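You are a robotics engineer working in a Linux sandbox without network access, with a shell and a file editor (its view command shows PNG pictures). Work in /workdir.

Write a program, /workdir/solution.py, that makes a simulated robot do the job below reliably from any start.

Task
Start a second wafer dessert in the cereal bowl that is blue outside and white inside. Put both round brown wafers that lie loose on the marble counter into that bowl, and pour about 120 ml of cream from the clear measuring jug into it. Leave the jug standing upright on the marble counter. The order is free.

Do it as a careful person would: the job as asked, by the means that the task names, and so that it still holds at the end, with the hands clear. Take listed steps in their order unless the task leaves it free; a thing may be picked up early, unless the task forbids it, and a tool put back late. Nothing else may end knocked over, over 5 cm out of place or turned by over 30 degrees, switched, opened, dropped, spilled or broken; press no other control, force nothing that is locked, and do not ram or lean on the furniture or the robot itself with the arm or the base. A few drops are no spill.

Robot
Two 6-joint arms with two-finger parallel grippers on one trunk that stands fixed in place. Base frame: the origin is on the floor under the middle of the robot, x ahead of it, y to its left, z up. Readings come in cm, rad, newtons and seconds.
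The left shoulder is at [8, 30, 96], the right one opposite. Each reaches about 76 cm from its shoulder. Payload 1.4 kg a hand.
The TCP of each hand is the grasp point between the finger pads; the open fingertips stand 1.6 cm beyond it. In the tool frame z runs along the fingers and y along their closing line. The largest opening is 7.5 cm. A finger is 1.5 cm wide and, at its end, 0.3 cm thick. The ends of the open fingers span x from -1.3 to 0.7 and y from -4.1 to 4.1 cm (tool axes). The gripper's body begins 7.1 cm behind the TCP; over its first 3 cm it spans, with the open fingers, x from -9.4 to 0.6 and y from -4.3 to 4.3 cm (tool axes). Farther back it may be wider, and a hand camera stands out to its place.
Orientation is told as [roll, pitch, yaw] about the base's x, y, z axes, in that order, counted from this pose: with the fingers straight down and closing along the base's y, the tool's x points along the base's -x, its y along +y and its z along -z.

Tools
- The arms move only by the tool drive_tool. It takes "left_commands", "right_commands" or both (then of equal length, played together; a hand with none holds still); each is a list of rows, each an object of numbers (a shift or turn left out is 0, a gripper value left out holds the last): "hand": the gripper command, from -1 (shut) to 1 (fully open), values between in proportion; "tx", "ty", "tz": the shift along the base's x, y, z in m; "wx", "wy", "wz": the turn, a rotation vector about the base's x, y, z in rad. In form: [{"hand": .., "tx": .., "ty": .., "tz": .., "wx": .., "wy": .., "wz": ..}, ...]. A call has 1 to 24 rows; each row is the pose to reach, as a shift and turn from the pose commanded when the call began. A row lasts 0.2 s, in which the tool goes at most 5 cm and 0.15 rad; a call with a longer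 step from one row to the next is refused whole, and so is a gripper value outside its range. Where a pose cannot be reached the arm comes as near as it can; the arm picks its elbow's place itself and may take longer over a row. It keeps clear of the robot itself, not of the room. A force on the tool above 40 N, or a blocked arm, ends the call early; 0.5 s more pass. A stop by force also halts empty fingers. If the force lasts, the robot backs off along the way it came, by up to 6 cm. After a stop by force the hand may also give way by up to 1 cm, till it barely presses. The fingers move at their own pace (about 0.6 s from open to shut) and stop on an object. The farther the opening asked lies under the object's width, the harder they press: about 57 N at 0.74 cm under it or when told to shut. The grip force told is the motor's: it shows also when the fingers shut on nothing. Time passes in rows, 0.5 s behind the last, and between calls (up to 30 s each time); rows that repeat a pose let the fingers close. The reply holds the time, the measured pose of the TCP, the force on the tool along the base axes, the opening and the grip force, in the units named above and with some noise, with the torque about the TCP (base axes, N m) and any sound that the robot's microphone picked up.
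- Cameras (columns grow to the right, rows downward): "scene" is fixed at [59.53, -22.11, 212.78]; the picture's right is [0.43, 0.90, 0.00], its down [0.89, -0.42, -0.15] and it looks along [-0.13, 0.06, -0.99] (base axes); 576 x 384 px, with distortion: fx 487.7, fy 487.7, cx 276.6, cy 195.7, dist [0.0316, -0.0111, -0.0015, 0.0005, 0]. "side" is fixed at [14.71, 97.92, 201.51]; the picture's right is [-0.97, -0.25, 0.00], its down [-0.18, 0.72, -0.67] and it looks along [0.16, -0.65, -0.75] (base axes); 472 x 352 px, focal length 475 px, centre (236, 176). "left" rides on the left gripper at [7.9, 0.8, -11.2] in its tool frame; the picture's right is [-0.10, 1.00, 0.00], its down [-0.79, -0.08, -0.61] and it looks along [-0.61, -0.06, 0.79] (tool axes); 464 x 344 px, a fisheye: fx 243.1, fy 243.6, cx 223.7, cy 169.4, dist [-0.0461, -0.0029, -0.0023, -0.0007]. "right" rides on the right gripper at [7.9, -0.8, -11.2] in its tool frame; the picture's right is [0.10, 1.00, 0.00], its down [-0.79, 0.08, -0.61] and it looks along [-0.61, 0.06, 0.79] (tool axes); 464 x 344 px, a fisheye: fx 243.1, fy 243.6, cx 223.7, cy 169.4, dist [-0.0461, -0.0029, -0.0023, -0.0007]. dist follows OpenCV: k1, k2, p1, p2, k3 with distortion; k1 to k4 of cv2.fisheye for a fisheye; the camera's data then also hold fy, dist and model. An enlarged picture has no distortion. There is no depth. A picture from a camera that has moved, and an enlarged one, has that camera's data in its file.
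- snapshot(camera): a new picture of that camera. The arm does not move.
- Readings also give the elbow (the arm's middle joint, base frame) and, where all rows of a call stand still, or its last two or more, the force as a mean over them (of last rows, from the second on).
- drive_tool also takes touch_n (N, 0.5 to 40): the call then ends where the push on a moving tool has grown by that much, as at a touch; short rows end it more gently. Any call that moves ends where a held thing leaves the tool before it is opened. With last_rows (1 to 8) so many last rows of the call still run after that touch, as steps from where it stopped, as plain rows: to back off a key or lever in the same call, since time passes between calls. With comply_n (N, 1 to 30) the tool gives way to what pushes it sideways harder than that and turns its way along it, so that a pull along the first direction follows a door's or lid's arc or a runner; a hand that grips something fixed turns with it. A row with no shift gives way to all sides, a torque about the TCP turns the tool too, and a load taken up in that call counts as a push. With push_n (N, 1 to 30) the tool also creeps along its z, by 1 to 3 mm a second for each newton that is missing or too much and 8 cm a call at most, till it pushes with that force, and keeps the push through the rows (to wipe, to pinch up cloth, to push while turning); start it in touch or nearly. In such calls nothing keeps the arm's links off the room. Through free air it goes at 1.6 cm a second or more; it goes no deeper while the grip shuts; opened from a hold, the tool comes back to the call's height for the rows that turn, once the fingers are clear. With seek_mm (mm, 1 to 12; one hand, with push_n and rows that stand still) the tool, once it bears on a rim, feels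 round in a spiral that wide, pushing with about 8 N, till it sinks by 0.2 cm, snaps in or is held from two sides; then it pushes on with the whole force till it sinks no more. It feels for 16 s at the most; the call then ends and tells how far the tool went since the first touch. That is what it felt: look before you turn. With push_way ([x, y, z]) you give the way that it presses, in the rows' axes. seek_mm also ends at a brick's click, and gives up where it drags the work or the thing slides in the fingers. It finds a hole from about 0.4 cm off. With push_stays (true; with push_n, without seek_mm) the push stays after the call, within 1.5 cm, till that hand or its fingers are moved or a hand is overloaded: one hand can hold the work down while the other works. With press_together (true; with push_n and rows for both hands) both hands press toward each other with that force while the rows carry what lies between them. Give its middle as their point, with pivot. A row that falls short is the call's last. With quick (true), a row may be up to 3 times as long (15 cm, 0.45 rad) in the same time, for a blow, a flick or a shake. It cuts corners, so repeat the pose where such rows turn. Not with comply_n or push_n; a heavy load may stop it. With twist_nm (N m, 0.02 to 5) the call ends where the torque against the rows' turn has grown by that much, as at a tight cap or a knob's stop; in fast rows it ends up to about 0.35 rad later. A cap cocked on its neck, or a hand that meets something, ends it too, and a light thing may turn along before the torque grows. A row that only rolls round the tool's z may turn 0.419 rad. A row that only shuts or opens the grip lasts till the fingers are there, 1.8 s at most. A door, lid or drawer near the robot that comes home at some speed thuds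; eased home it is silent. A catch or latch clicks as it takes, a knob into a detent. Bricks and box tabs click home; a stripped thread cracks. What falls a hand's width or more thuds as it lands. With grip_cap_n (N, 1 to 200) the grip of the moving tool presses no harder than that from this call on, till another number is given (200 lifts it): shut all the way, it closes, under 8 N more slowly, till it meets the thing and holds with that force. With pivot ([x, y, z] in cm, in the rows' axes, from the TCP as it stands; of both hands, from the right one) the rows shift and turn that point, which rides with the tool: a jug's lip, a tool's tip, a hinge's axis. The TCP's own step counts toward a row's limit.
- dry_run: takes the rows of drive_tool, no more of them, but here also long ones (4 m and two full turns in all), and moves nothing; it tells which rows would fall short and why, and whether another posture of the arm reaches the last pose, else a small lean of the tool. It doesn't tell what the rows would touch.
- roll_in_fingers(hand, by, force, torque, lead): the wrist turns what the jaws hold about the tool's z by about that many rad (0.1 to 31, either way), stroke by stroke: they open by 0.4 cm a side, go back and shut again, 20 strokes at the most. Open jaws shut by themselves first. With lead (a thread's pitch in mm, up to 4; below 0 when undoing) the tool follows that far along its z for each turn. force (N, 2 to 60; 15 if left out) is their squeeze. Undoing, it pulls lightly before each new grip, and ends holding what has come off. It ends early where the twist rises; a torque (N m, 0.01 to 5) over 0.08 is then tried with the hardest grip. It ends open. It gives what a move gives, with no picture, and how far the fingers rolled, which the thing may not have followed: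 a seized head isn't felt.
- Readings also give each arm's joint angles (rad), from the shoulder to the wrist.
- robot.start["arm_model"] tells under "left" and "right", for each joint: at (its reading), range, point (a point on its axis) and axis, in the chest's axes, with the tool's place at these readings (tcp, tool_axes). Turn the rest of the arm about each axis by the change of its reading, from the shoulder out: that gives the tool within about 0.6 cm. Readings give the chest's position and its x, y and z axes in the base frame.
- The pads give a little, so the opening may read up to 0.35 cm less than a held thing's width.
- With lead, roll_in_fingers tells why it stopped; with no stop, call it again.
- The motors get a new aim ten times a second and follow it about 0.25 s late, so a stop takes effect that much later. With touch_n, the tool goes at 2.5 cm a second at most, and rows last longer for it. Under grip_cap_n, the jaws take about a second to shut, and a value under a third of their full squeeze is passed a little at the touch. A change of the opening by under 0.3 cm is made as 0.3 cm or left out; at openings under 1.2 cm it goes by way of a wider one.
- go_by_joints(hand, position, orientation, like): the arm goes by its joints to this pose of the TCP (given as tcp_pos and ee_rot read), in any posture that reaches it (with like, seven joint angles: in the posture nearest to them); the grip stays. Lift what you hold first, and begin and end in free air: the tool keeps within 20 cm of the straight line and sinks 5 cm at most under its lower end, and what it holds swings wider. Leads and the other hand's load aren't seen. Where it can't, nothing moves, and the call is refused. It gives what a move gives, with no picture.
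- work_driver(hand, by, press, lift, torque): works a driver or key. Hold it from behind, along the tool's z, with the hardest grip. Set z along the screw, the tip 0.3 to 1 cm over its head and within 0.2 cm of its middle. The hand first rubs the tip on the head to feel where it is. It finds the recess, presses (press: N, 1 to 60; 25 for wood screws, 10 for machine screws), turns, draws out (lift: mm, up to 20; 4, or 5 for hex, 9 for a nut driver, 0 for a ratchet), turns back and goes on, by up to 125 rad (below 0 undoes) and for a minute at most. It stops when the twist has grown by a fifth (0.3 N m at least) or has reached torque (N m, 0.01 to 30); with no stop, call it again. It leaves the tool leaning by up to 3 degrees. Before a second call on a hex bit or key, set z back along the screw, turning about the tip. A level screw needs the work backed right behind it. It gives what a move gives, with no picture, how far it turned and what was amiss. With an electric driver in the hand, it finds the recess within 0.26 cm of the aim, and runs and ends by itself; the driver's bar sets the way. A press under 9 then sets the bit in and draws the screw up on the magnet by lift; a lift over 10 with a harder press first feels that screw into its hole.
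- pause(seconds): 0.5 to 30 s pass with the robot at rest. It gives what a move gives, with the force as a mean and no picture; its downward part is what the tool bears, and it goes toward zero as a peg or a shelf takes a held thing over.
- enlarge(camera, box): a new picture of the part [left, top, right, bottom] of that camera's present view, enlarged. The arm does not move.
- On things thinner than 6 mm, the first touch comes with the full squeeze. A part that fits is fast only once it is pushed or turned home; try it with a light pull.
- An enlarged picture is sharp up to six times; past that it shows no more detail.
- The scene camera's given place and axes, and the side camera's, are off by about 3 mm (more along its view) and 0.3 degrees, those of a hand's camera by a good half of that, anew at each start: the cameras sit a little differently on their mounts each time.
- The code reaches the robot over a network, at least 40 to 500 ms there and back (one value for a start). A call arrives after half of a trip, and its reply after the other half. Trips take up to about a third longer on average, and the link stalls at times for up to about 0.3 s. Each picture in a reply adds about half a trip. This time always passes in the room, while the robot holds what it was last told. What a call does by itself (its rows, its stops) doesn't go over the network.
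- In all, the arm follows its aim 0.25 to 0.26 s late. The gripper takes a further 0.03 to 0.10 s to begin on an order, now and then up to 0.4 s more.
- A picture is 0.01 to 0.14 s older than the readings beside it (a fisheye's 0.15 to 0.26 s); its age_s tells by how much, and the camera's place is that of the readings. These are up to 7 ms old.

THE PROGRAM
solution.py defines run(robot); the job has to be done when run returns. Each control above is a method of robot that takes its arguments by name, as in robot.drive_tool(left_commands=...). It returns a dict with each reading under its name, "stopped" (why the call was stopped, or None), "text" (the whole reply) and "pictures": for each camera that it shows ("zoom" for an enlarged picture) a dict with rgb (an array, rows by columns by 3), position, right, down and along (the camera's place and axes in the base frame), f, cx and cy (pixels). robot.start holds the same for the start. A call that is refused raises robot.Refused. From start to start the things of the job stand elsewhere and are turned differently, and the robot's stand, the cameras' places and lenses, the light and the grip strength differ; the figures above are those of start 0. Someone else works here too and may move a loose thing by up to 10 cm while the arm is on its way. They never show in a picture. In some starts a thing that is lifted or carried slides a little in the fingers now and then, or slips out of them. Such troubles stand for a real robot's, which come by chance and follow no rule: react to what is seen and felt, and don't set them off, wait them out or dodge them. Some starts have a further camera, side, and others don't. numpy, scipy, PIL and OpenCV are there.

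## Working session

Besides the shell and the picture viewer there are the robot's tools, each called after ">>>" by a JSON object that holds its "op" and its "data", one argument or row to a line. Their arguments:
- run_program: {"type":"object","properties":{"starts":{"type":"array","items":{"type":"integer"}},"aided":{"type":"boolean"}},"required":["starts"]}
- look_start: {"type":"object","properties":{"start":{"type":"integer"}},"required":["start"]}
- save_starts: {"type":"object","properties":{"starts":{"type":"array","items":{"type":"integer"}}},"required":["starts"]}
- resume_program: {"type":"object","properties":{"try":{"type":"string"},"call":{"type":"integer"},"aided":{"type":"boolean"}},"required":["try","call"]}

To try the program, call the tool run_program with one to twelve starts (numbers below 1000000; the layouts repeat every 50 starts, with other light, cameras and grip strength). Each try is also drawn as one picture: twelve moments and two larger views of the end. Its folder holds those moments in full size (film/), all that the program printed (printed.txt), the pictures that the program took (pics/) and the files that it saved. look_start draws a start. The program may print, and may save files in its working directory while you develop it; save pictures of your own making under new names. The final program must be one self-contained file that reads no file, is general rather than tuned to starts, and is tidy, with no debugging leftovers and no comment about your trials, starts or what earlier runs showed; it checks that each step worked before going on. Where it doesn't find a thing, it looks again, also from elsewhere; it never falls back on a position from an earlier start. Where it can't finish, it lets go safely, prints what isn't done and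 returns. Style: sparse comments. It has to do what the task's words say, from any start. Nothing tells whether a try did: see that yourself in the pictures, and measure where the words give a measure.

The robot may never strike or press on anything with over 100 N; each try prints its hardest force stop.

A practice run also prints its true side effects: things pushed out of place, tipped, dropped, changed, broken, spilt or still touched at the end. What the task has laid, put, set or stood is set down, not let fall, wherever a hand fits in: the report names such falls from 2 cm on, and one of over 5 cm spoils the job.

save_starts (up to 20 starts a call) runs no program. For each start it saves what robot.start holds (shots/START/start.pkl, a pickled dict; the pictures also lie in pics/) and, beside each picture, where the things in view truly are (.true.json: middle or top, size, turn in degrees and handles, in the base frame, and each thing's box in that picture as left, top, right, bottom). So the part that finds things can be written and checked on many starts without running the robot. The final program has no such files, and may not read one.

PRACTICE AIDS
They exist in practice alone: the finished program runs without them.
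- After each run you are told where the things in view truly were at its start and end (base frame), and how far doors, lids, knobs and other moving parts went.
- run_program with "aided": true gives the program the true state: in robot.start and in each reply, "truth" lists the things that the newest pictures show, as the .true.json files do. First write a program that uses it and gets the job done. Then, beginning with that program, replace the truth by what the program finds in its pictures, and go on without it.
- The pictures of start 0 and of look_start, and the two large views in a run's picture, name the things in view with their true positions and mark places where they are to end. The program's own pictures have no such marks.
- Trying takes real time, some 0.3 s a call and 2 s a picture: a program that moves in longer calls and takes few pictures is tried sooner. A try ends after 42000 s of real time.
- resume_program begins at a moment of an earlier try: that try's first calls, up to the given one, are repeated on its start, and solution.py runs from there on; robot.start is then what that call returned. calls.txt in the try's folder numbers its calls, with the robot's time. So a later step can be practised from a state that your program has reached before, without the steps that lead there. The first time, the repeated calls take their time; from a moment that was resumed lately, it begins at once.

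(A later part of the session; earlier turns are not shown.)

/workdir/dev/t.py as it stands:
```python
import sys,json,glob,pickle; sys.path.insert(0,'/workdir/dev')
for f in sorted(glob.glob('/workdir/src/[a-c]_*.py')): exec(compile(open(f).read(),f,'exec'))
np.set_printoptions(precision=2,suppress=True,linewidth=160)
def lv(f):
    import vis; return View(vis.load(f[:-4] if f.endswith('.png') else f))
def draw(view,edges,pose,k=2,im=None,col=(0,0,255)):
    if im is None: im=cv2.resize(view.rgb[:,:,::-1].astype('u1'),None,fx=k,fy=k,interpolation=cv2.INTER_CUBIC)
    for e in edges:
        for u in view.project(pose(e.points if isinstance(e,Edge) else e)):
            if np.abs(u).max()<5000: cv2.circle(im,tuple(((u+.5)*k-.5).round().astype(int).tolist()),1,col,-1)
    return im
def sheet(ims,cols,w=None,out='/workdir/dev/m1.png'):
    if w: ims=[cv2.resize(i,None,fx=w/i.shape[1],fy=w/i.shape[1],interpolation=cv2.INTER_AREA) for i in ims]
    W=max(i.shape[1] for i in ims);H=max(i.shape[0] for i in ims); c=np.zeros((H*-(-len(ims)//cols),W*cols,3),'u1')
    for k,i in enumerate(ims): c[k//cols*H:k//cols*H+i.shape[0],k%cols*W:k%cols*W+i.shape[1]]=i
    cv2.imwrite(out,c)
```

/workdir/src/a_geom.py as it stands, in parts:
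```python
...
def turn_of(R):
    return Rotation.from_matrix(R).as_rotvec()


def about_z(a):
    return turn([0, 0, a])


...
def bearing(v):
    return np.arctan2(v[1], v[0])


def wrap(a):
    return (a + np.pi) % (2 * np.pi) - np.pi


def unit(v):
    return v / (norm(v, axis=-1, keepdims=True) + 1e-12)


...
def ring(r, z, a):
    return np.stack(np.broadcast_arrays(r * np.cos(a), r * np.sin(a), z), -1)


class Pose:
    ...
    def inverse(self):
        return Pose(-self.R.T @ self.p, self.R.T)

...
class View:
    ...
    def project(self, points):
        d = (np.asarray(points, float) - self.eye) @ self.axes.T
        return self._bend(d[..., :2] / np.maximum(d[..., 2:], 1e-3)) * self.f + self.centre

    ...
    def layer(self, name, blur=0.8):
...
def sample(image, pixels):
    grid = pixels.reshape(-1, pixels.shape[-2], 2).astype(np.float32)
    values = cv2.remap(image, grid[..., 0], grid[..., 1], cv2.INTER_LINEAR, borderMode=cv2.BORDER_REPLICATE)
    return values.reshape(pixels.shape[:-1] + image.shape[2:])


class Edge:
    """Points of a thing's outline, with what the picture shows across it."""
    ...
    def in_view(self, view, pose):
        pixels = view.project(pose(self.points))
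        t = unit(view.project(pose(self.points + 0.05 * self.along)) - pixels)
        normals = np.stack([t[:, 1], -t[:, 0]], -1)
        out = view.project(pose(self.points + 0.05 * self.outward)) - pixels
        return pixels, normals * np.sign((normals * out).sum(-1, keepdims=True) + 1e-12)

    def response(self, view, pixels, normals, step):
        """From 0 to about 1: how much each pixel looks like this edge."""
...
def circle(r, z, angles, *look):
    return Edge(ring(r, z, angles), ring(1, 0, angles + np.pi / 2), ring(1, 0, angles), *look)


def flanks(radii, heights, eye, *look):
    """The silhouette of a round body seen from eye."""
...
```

View /workdir/dev/m1.png

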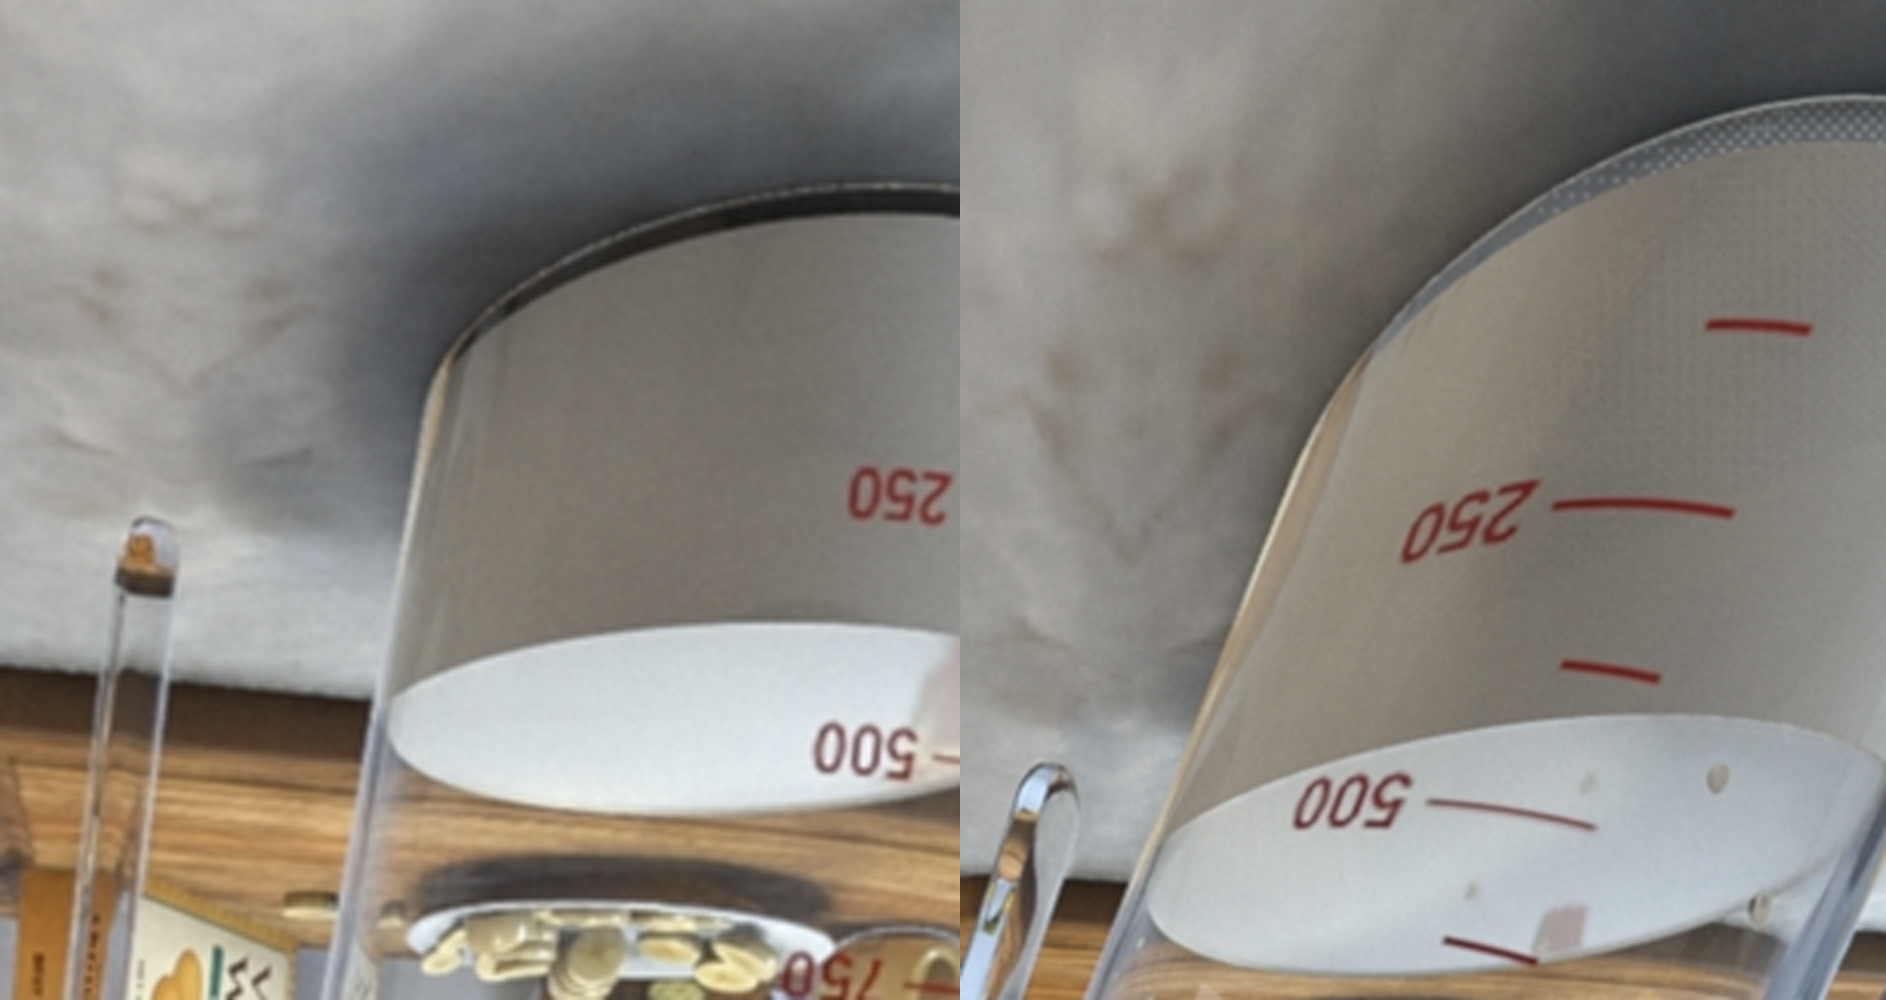

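```bash
cd /workdir/dev; cat > jug1.py <<'E'
from t import *
from scipy.optimize import least_squares
A=np.linspace(-np.pi,np.pi,144,endpoint=False)
def rimr(a,R=5.9,s=1.15,w=0.36): return R+s*np.exp(-(wrap(a-np.pi)/w)**2)
def rim(a,dz=0,**k):
    f=lambda a: ring(rimr(a,**k),14.4+dz*(rimr(a,**k)-5.9),a)
    return Edge(f(a),unit(f(a+.01)-f(a)),ring(1,0,a),'light','valley',0.08)
v=lv('/workdir/runs/003_start0/pics/002_zoom')
p0=Pose([47.5-1.49,-22.9-.16,90],about_z(rad(6)))
pose,q=fit(v,lambda e:[rim(A)],p0,[2,2,.01,.001,.001,.2],search=1.5); print(pose.p,np.degrees(pose.yaw),q)
rs=np.arange(5.3,7.6,0.01); out=[]
for a in A:
    l=sample(v.layer('light'),v.project(pose(ring(rs,14.4,a)))[None])[0]
    k=np.abs(rs-rimr(a))<0.35
    out.append(rs[k][np.argmin(ndimage.gaussian_filter1d(l,5)[k])])
out=np.array(out); print(out[:20]); print(out[::-1][:20]); print(out[20:-20:4])
for name,g in (('gauss',lambda d,w,n:np.exp(-np.abs(d/w)**n)),('cos',lambda d,w,n:np.cos(np.minimum(np.abs(d/w),1)*np.pi/2)**n)):
    r=least_squares(lambda x:x[0]+x[1]*g(wrap(A-np.pi-x[5]),x[2],x[6])+x[3]*np.cos(A)+x[4]*np.sin(A)-out,[5.9,1.1,.5,0,0,0,2],loss='cauchy',f_scale=0.03); print(name,r.x,np.std(r.fun))
ims=[draw(v,[rim(A)],pose)]
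v=lv('/workdir/runs/003_start0/pics/004_zoom')
pose,q=fit(v,lambda e:[rim(A)],p0,[2,2,.01,.001,.001,.2],search=1.5); print(pose.p,np.degrees(pose.yaw),q)
ims.append(draw(v,[rim(A),circle(5.0,0,A,0,0,0)],pose))
v=lv('/workdir/runs/007_start2/pics/020_zoom')
p0=Pose([47.9+.13,-22.5+1.5,90],about_z(rad(-95)))
def ol(eye):
    fr=bearing(eye)+np.linspace(-1.2,1.2,30); z=np.linspace(.5,12,30)
    return [rim(A),circle(5.0,0,fr,'colour','change',.1),flanks(5+.064*z,z,eye,'colour','change',.1),circle(5.1,5.1,A[::2],'colour','change',.1)]
pose,q=fit(v,ol,p0,[2,2,2,.1,.1,.1],search=2); print(pose.p,np.degrees(turn_of(pose.R@p0.R.T)),q)
ims.append(draw(v,ol(pose.inverse()(v.eye)),pose,k=3))
sheet(ims[1:],2)
E
python3 jug1.py
```

```text
[ 46.66 -23.01  90.  ] 3.360957505997082 [np.float64(0.8819444444444444)]
[7.06 7.08 7.03 6.97 6.86 6.73 6.58 6.44 6.31 6.19 6.08 6.   5.95 5.9  5.89 5.87 5.87 5.86 5.86 5.85]
[6.99 6.88 6.74 6.62 6.47 6.35 6.23 6.14 6.05 5.99 5.96 5.93 5.91 5.9  5.89 5.89 5.9  5.9  5.9  5.89]
[5.86 5.85 5.86 5.88 5.88 5.86 5.86 5.87 5.87 5.88 5.92 5.95 5.92 6.17 6.17 5.89 5.89 5.89 5.87 5.89 5.87 5.87 5.88 5.89 5.89 5.89]
gauss [5.88 1.21 0.31 0.01 0.01 0.04 1.98] 0.06301772602157263
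cos [   5.88    1.21   14.33    0.01    0.01    0.04 1723.26] 0.06305393545059065
[ 45.97 -22.52  90.  ] 3.330903689882763 [np.float64(0.9236111111111112)]
[ 47.92 -21.11  89.14] [ 0.46  1.9  -0.42] [np.float64(0.6041666666666666), np.float64(0.7666666666666667), np.float64(0.8), np.float64(0.9722222222222222)]
```

View /workdir/dev/m1.png

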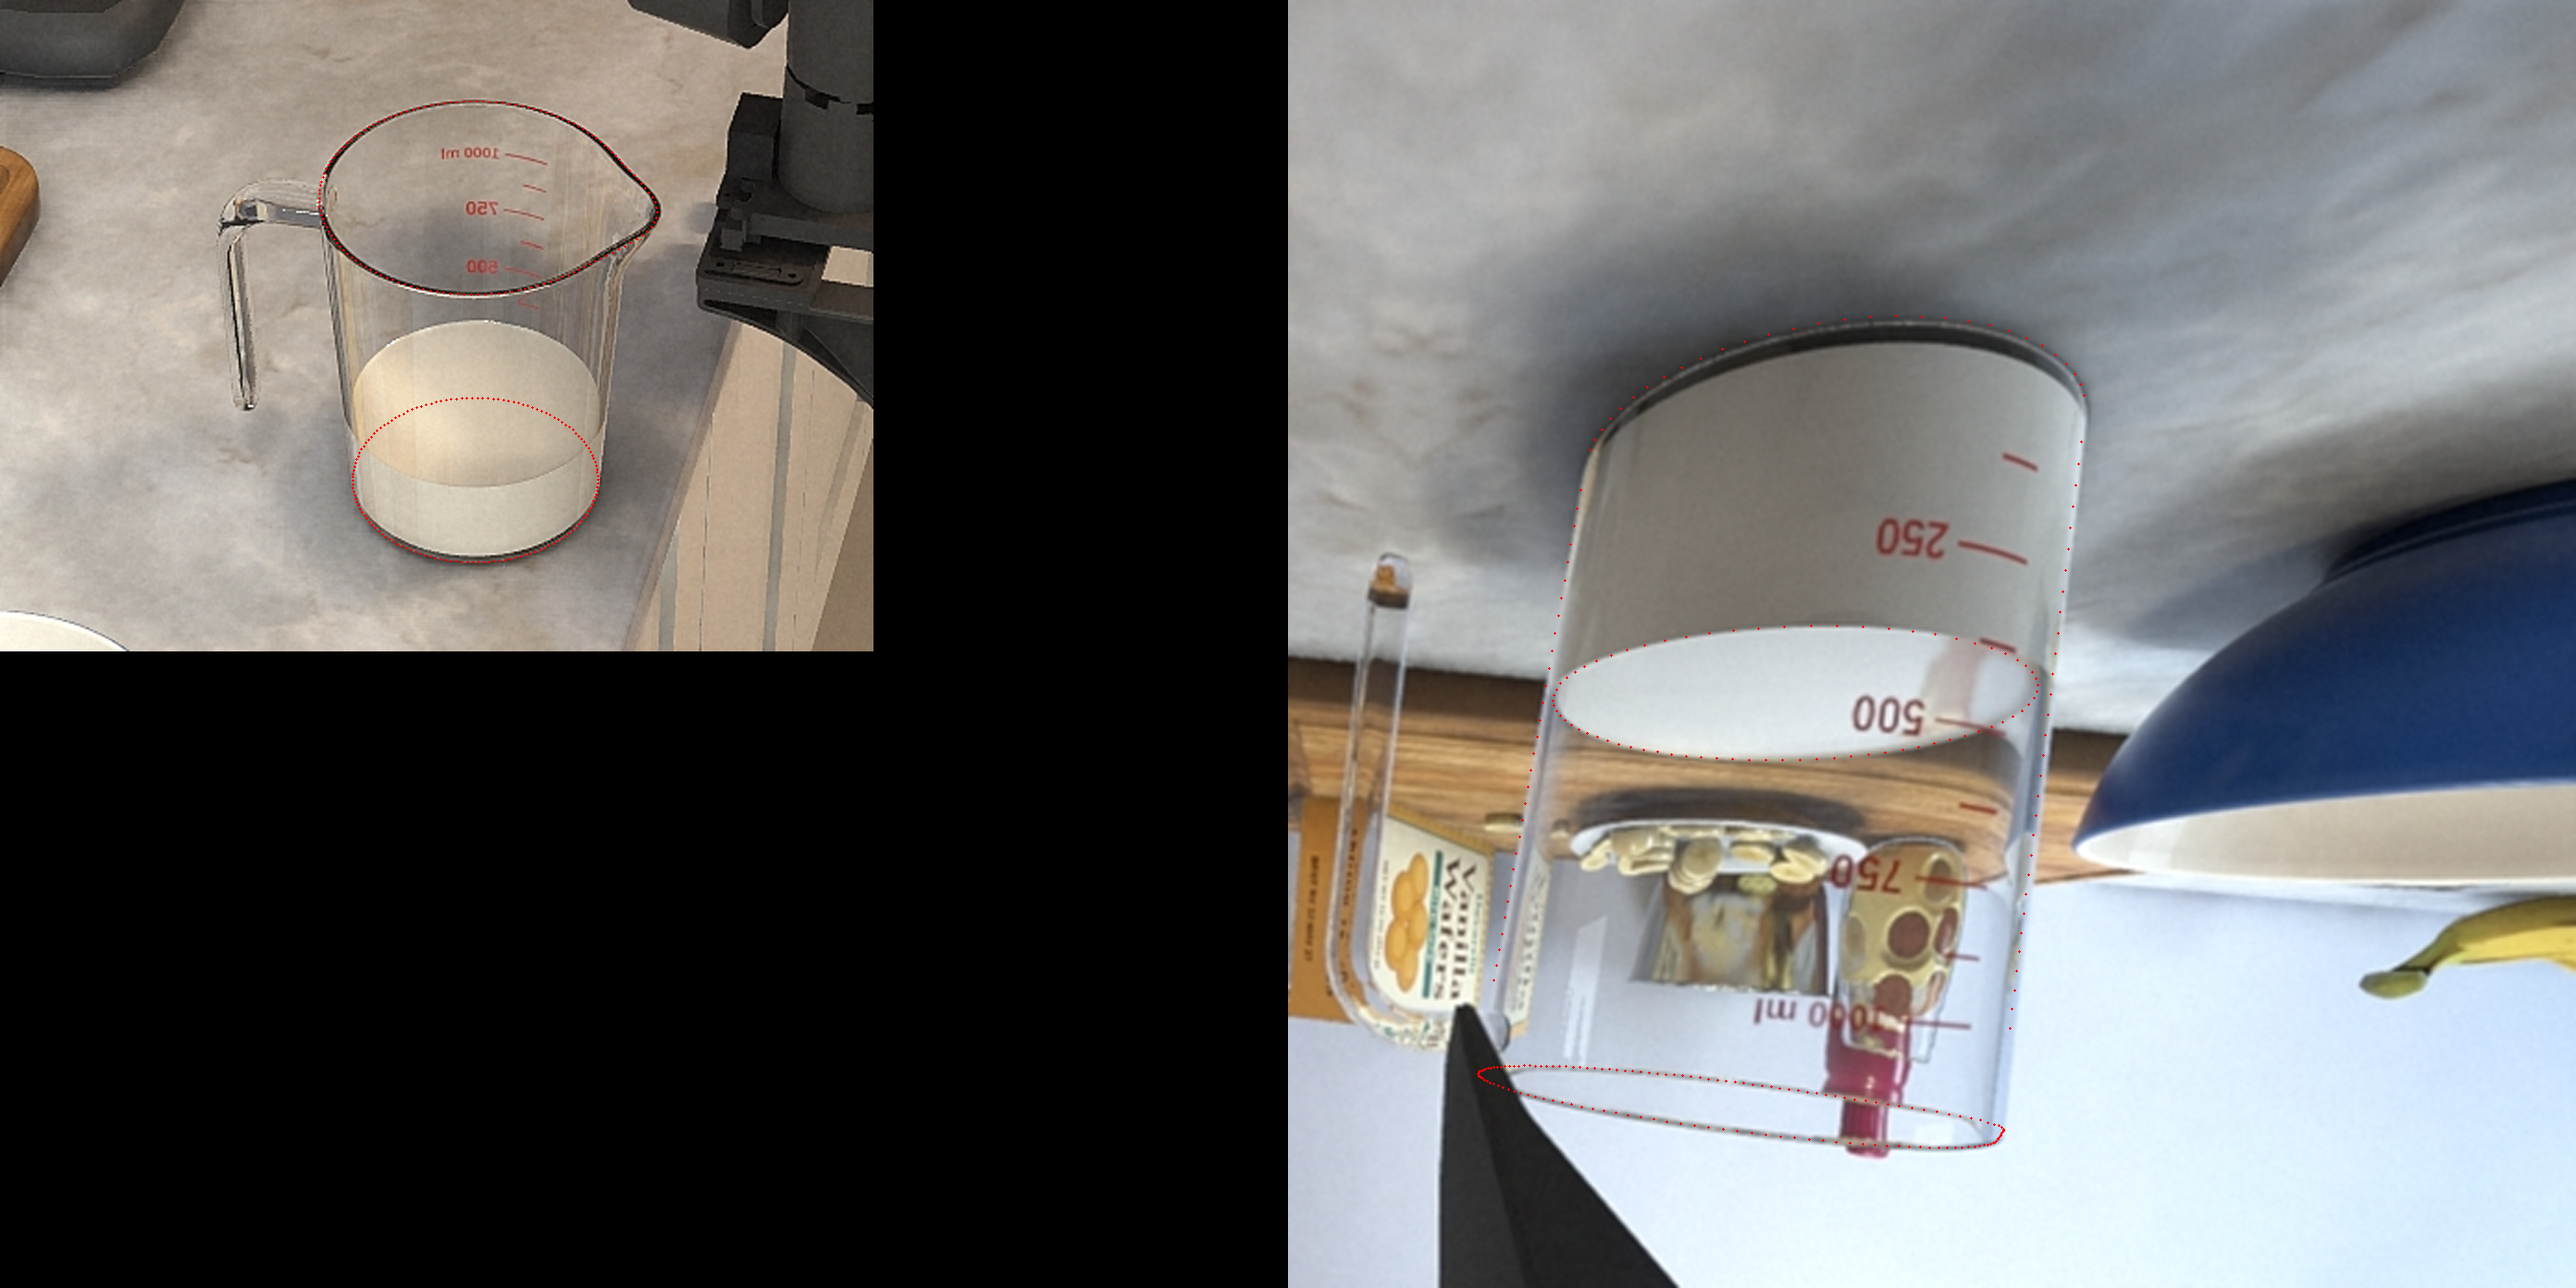

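```bash
cd /workdir/dev; cat > jug2.py <<'E'
from t import *
A=np.linspace(-np.pi,np.pi,144,endpoint=False)
def rimr(a): return 5.88+1.21*np.exp(-(wrap(a-np.pi)/.31)**2)
def rim(a):
    f=lambda a: ring(rimr(a),14.42,a)
    return Edge(f(a),unit(f(a+.01)-f(a)),ring(1,0,a),'light','valley',0.08)
def unwrapw(v,pose):
    a,z=np.meshgrid(rad(np.arange(-150,-60,.2)),np.arange(14.5,0,-1/60))
    im=sample(v.rgb,v.project(pose(ring(5.02+.066*z,z,a))))[:,:,::-1].astype('u1').copy()
    for k in range(0,450,50):
        for zz in range(15): cv2.circle(im,(k,int((14.5-zz)*60)),2,(0,255,0) if zz%5 else (255,0,0),-1)
    return im
ims=[]
v=lv('/workdir/runs/003_start0/pics/004_zoom')
p0=Pose([47.5-1.49,-22.9-.16,90],about_z(rad(6)))
pose,q=fit(v,lambda e:[rim(A)],p0,[2,2,.01,.001,.001,.2],search=1.5); print(pose.p,np.degrees(pose.yaw),q)
ims.append(unwrapw(v,pose))
v=lv('/workdir/runs/007_start2/pics/020_zoom')
p0=Pose([47.9+.13,-22.5+1.5,90],about_z(rad(-95)))
def ol(eye):
    fr=bearing(eye)+np.linspace(-1.2,1.2,30); z=np.linspace(.5,12,30)
    return [rim(A),circle(4.85,0.35,fr,'light','fall',.1),flanks(5+.066*z,z,eye,'colour','change',.1),circle(5.1,5.1,A[::2],'colour','change',.1)]
pose,q=fit(v,ol,p0,[2,2,2,.1,.1,.03],search=2); print(pose.p,np.degrees(turn_of(pose.R@p0.R.T)),q)
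ims.append(unwrapw(v,pose))
import vis
def flat(v,pose):
    a,z=np.meshgrid(np.arange(3,12,1/60),np.arange(14.5,0,-1/60))
    im=sample(v.rgb,v.project(pose(np.stack([a,a*0-.5,z],-1))))[:,:,::-1].astype('u1').copy()
    for k in range(0,540,60):
        for zz in range(15): cv2.circle(im,(k,int((14.5-zz)*60)),2,(0,255,0) if zz%5 else (255,0,0),-1)
    return im
ims.append(flat(v,pose))
sheet(ims,3)
E
python3 jug2.py
```

```text
[ 45.96 -22.49  90.  ] 4.691756844012215 [np.float64(0.9444444444444444)]
[ 47.89 -21.11  89.12] [ 0.39  1.95 -0.06] [np.float64(0.6180555555555556), np.float64(0.8), np.float64(0.8666666666666667), np.float64(0.9722222222222222)]
```

View /workdir/dev/m1.png

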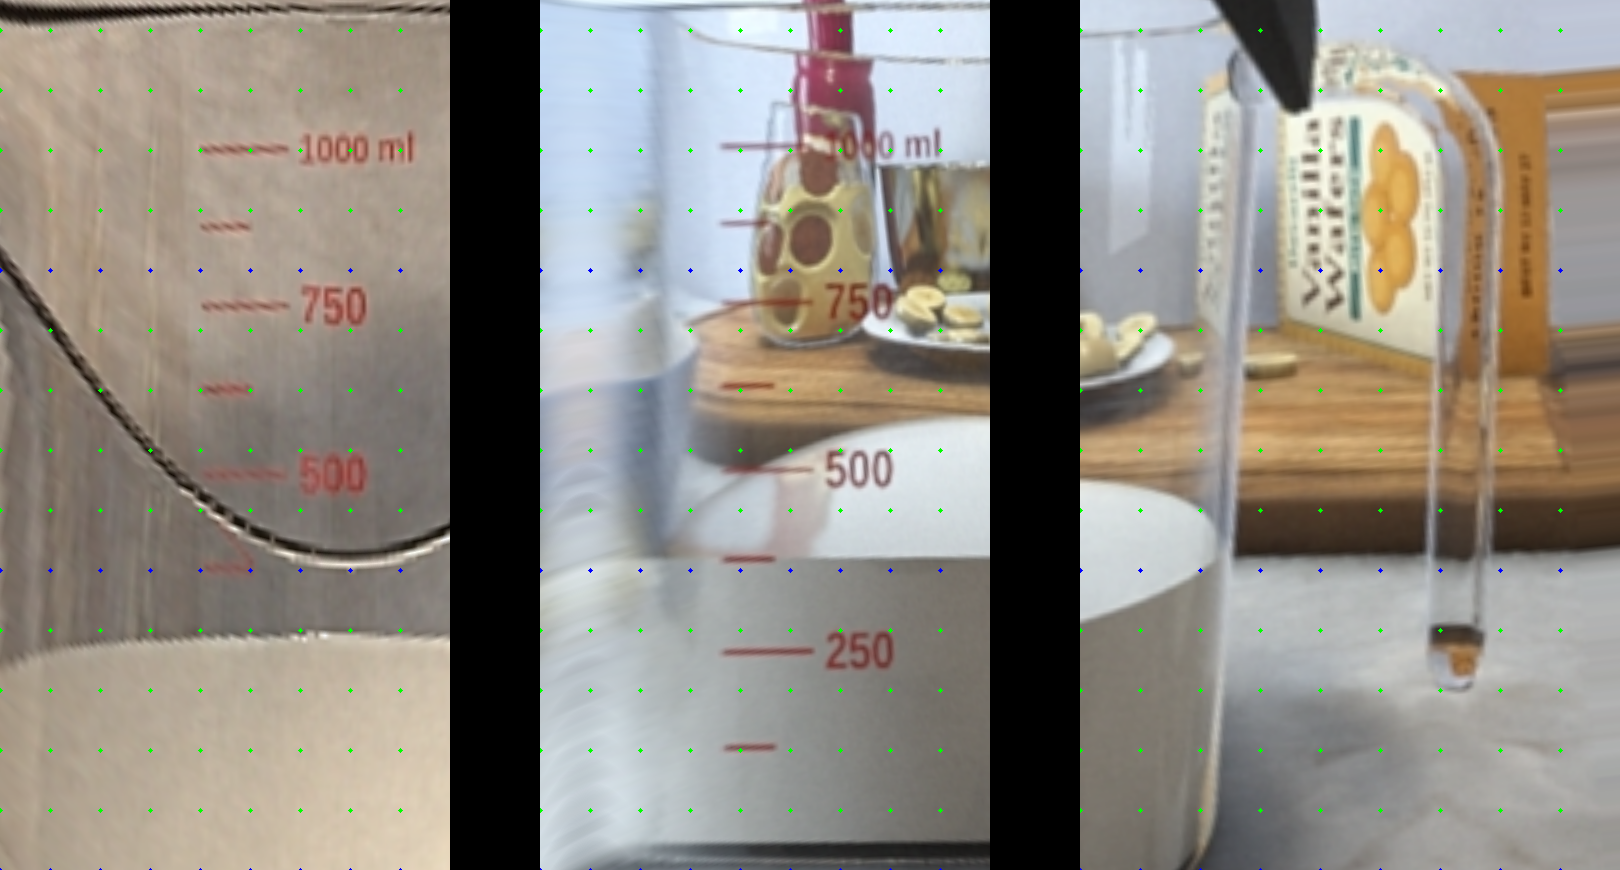

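```bash
cd /workdir/dev; cat > bowl2.py <<'E'
from t import *
A=np.linspace(0,2*np.pi,120,endpoint=False)
Z=np.arange(0.9,6.6,.3); Rr=np.interp(Z,[.8,1.5,2.5,3.5,4.5,5.5,6.5],[3.6,4.6,5.7,6.4,6.9,7.2,7.4])
v=lv('/workdir/runs/007_start2/pics/008_zoom'); print(v.eye)
m=cv2.morphologyEx((v.layer('blue',0.3)>0.3).astype('u1'),cv2.MORPH_OPEN,np.ones((3,3)))
def ol(eye):
    fr=bearing(eye)+np.linspace(-1.2,1.2,30)
    return [flanks(Rr,Z,eye,'blue','fall',.1),Edge(ring(7.4,6.78,fr),ring(1,0,fr+np.pi/2),ring(0,1,fr),'blue','fall',.1),Edge(ring(3.4,0,fr),ring(1,0,fr+np.pi/2),ring(0,-1,fr),'blue','fall',.1)]
pose,q=fit(v,ol,Pose([48.7,-4,90]),[3,3,3,.06,.06,.001],search=5); print(pose.p,np.degrees(turn_of(pose.R)),q,pose.inverse()(v.eye))
ims=[draw(v,ol(pose.inverse()(v.eye)),pose,k=2.4)]
n,lab,stt,_=cv2.connectedComponentsWithStats(m); k=lab[tuple(v.project(pose([0,0,3.5]))[::-1].astype(int))]
hull=cv2.convexHull(cv2.findNonZero((lab==k).astype('u1')))
zs=np.arange(1,6.6,0.5); out=[]
for z in zs:
    for r in np.arange(7.7,1,-0.02):
        if min(cv2.pointPolygonTest(hull,tuple(u),True) for u in v.project(pose(ring(r,z,A))))>-0.7: break
    out.append(r)
print(zs,np.array(out))
# floor ring and cream circles
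def o1(eye):
    near=np.cos(A-bearing(eye))>0.1
    return [circle(7.3,6.8,A[near],'blue','rise',0.1),circle(7.3,6.8,A[~near],'colour','change',0.1)]
def scan(f,c,kind,zr,rr,scene=False):
    v=lv('/workdir/runs/'+f)
    pose,q=fit(v,(lambda e:[circle(7.3,6.8,A,'blue','rise',0.1)]) if scene else o1,Pose(c),[2,2,3,.001,.001,.001] if scene else [2,2,2,.1,.1,.001],search=3)
    eye=pose.inverse()(v.eye); best=[]
    for z in zr:
        row=[]
        for r in rr:
            P=ring(r,z,A); hit=P+(eye-P)*((6.8-z)/(eye[2]-z)); ok=norm(hit[:,:2],axis=1)<6.9
            if ok.sum()<8: row.append(0); continue
            e=circle(r,z,A[ok],'light',kind,0.03); row.append(e.response(v,*[a[None] for a in e.in_view(v,pose)],1).mean())
        best.append((max(row),z,rr[np.argmax(row)]))
    best=np.array(best); print(f,'\n',best.T)
    s,z,r=best[best[:,0].argmax()]
    return draw(v,[ring(r,z,A)],pose,k=2.4 if not scene else 1.5)
ims.append(scan('007_start2/pics/012_zoom',[48.7,-4,90],'valley',np.arange(.3,1.8,.15),np.arange(2.5,4,.02)))
scan('007_start2/pics/017_zoom',[48.7,-4,90],'valley',np.arange(.3,1.8,.15),np.arange(2.5,4,.02),True)
scan('006_start2/pics/064_zoom',[49.1,1.6,90],'fall',np.arange(3,5.5,.2),np.arange(5.5,7,.02),True)
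scan('006_start2/pics/063_zoom',[49.1,1.6,90],'fall',np.arange(3,5.5,.2),np.arange(5.5,7,.02))
scan('006_start2/pics/042_zoom',[49.1,1.6,90],'fall',np.arange(2,4.5,.2),np.arange(4.5,6.5,.02),True)
scan('006_start2/pics/040_zoom',[49.1,1.6,90],'fall',np.arange(2,4.5,.2),np.arange(4.5,6.5,.02))
sheet(ims,2)
E
python3 bowl2.py
```

```text
[32.75 24.49 95.38]
[49.38 -4.2  89.4 ] [ 2.83 -2.41  0.  ] [np.float64(1.0), np.float64(0.9666666666666667), np.float64(1.0)] [-16.4   28.97   5.25]
[1.  1.5 2.  2.5 3.  3.5 4.  4.5 5.  5.5 6.  6.5] [4.08 4.48 4.86 5.26 5.66 6.04 6.4  6.68 6.9  7.08 7.22 7.28]
007_start2/pics/012_zoom 
 [[0.19 0.36 0.42 0.6  0.7  0.51 0.39 0.32 0.27 0.24]
 [0.3  0.45 0.6  0.75 0.9  1.05 1.2  1.35 1.5  1.65]
 [3.98 3.88 3.7  3.52 3.42 3.28 3.1  2.92 2.76 2.58]]
007_start2/pics/017_zoom 
 [[0.18 0.2  0.22 0.28 0.42 0.48 0.42 0.27 0.23 0.21]
 [0.3  0.45 0.6  0.75 0.9  1.05 1.2  1.35 1.5  1.65]
 [3.6  3.56 3.52 3.46 3.44 3.42 3.4  3.36 3.32 3.26]]
006_start2/pics/064_zoom 
 [[0.45 0.48 0.53 0.59 0.67 0.82 0.86 0.76 0.49 0.54 0.53 0.5  0.46]
 [3.   3.2  3.4  3.6  3.8  4.   4.2  4.4  4.6  4.8  5.   5.2  5.4 ]
 [6.56 6.46 6.4  6.32 6.3  6.34 6.32 6.3  6.18 6.14 6.08 6.02 5.94]]
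006_start2/pics/063_zoom 
 [[0.11 0.18 0.29 0.45 0.64 0.79 0.78 0.58 0.45 0.21 0.13 0.13 0.09]
 [3.   3.2  3.4  3.6  3.8  4.   4.2  4.4  4.6  4.8  5.   5.2  5.4 ]
 [6.98 6.98 6.98 6.98 6.8  6.46 6.22 5.86 5.5  5.5  5.68 5.5  6.9 ]]
006_start2/pics/042_zoom 
 [[0.45 0.46 0.47 0.47 0.48 0.5  0.52 0.53 0.53 0.52 0.5  0.48 0.47]
 [2.   2.2  2.4  2.6  2.8  3.   3.2  3.4  3.6  3.8  4.   4.2  4.4 ]
 [6.08 5.98 5.94 5.9  5.78 5.78 5.74 5.7  5.68 5.64 5.6  5.52 5.42]]
006_start2/pics/040_zoom 
 [[0.11 0.19 0.36 0.6  0.7  0.8  0.8  0.69 0.53 0.44 0.28 0.21 0.17]
 [2.   2.2  2.4  2.6  2.8  3.   3.2  3.4  3.6  3.8  4.   4.2  4.4 ]
 [5.48 6.48 6.48 6.48 6.18 5.94 5.64 5.34 5.02 4.5  4.68 4.5  4.5 ]]
```

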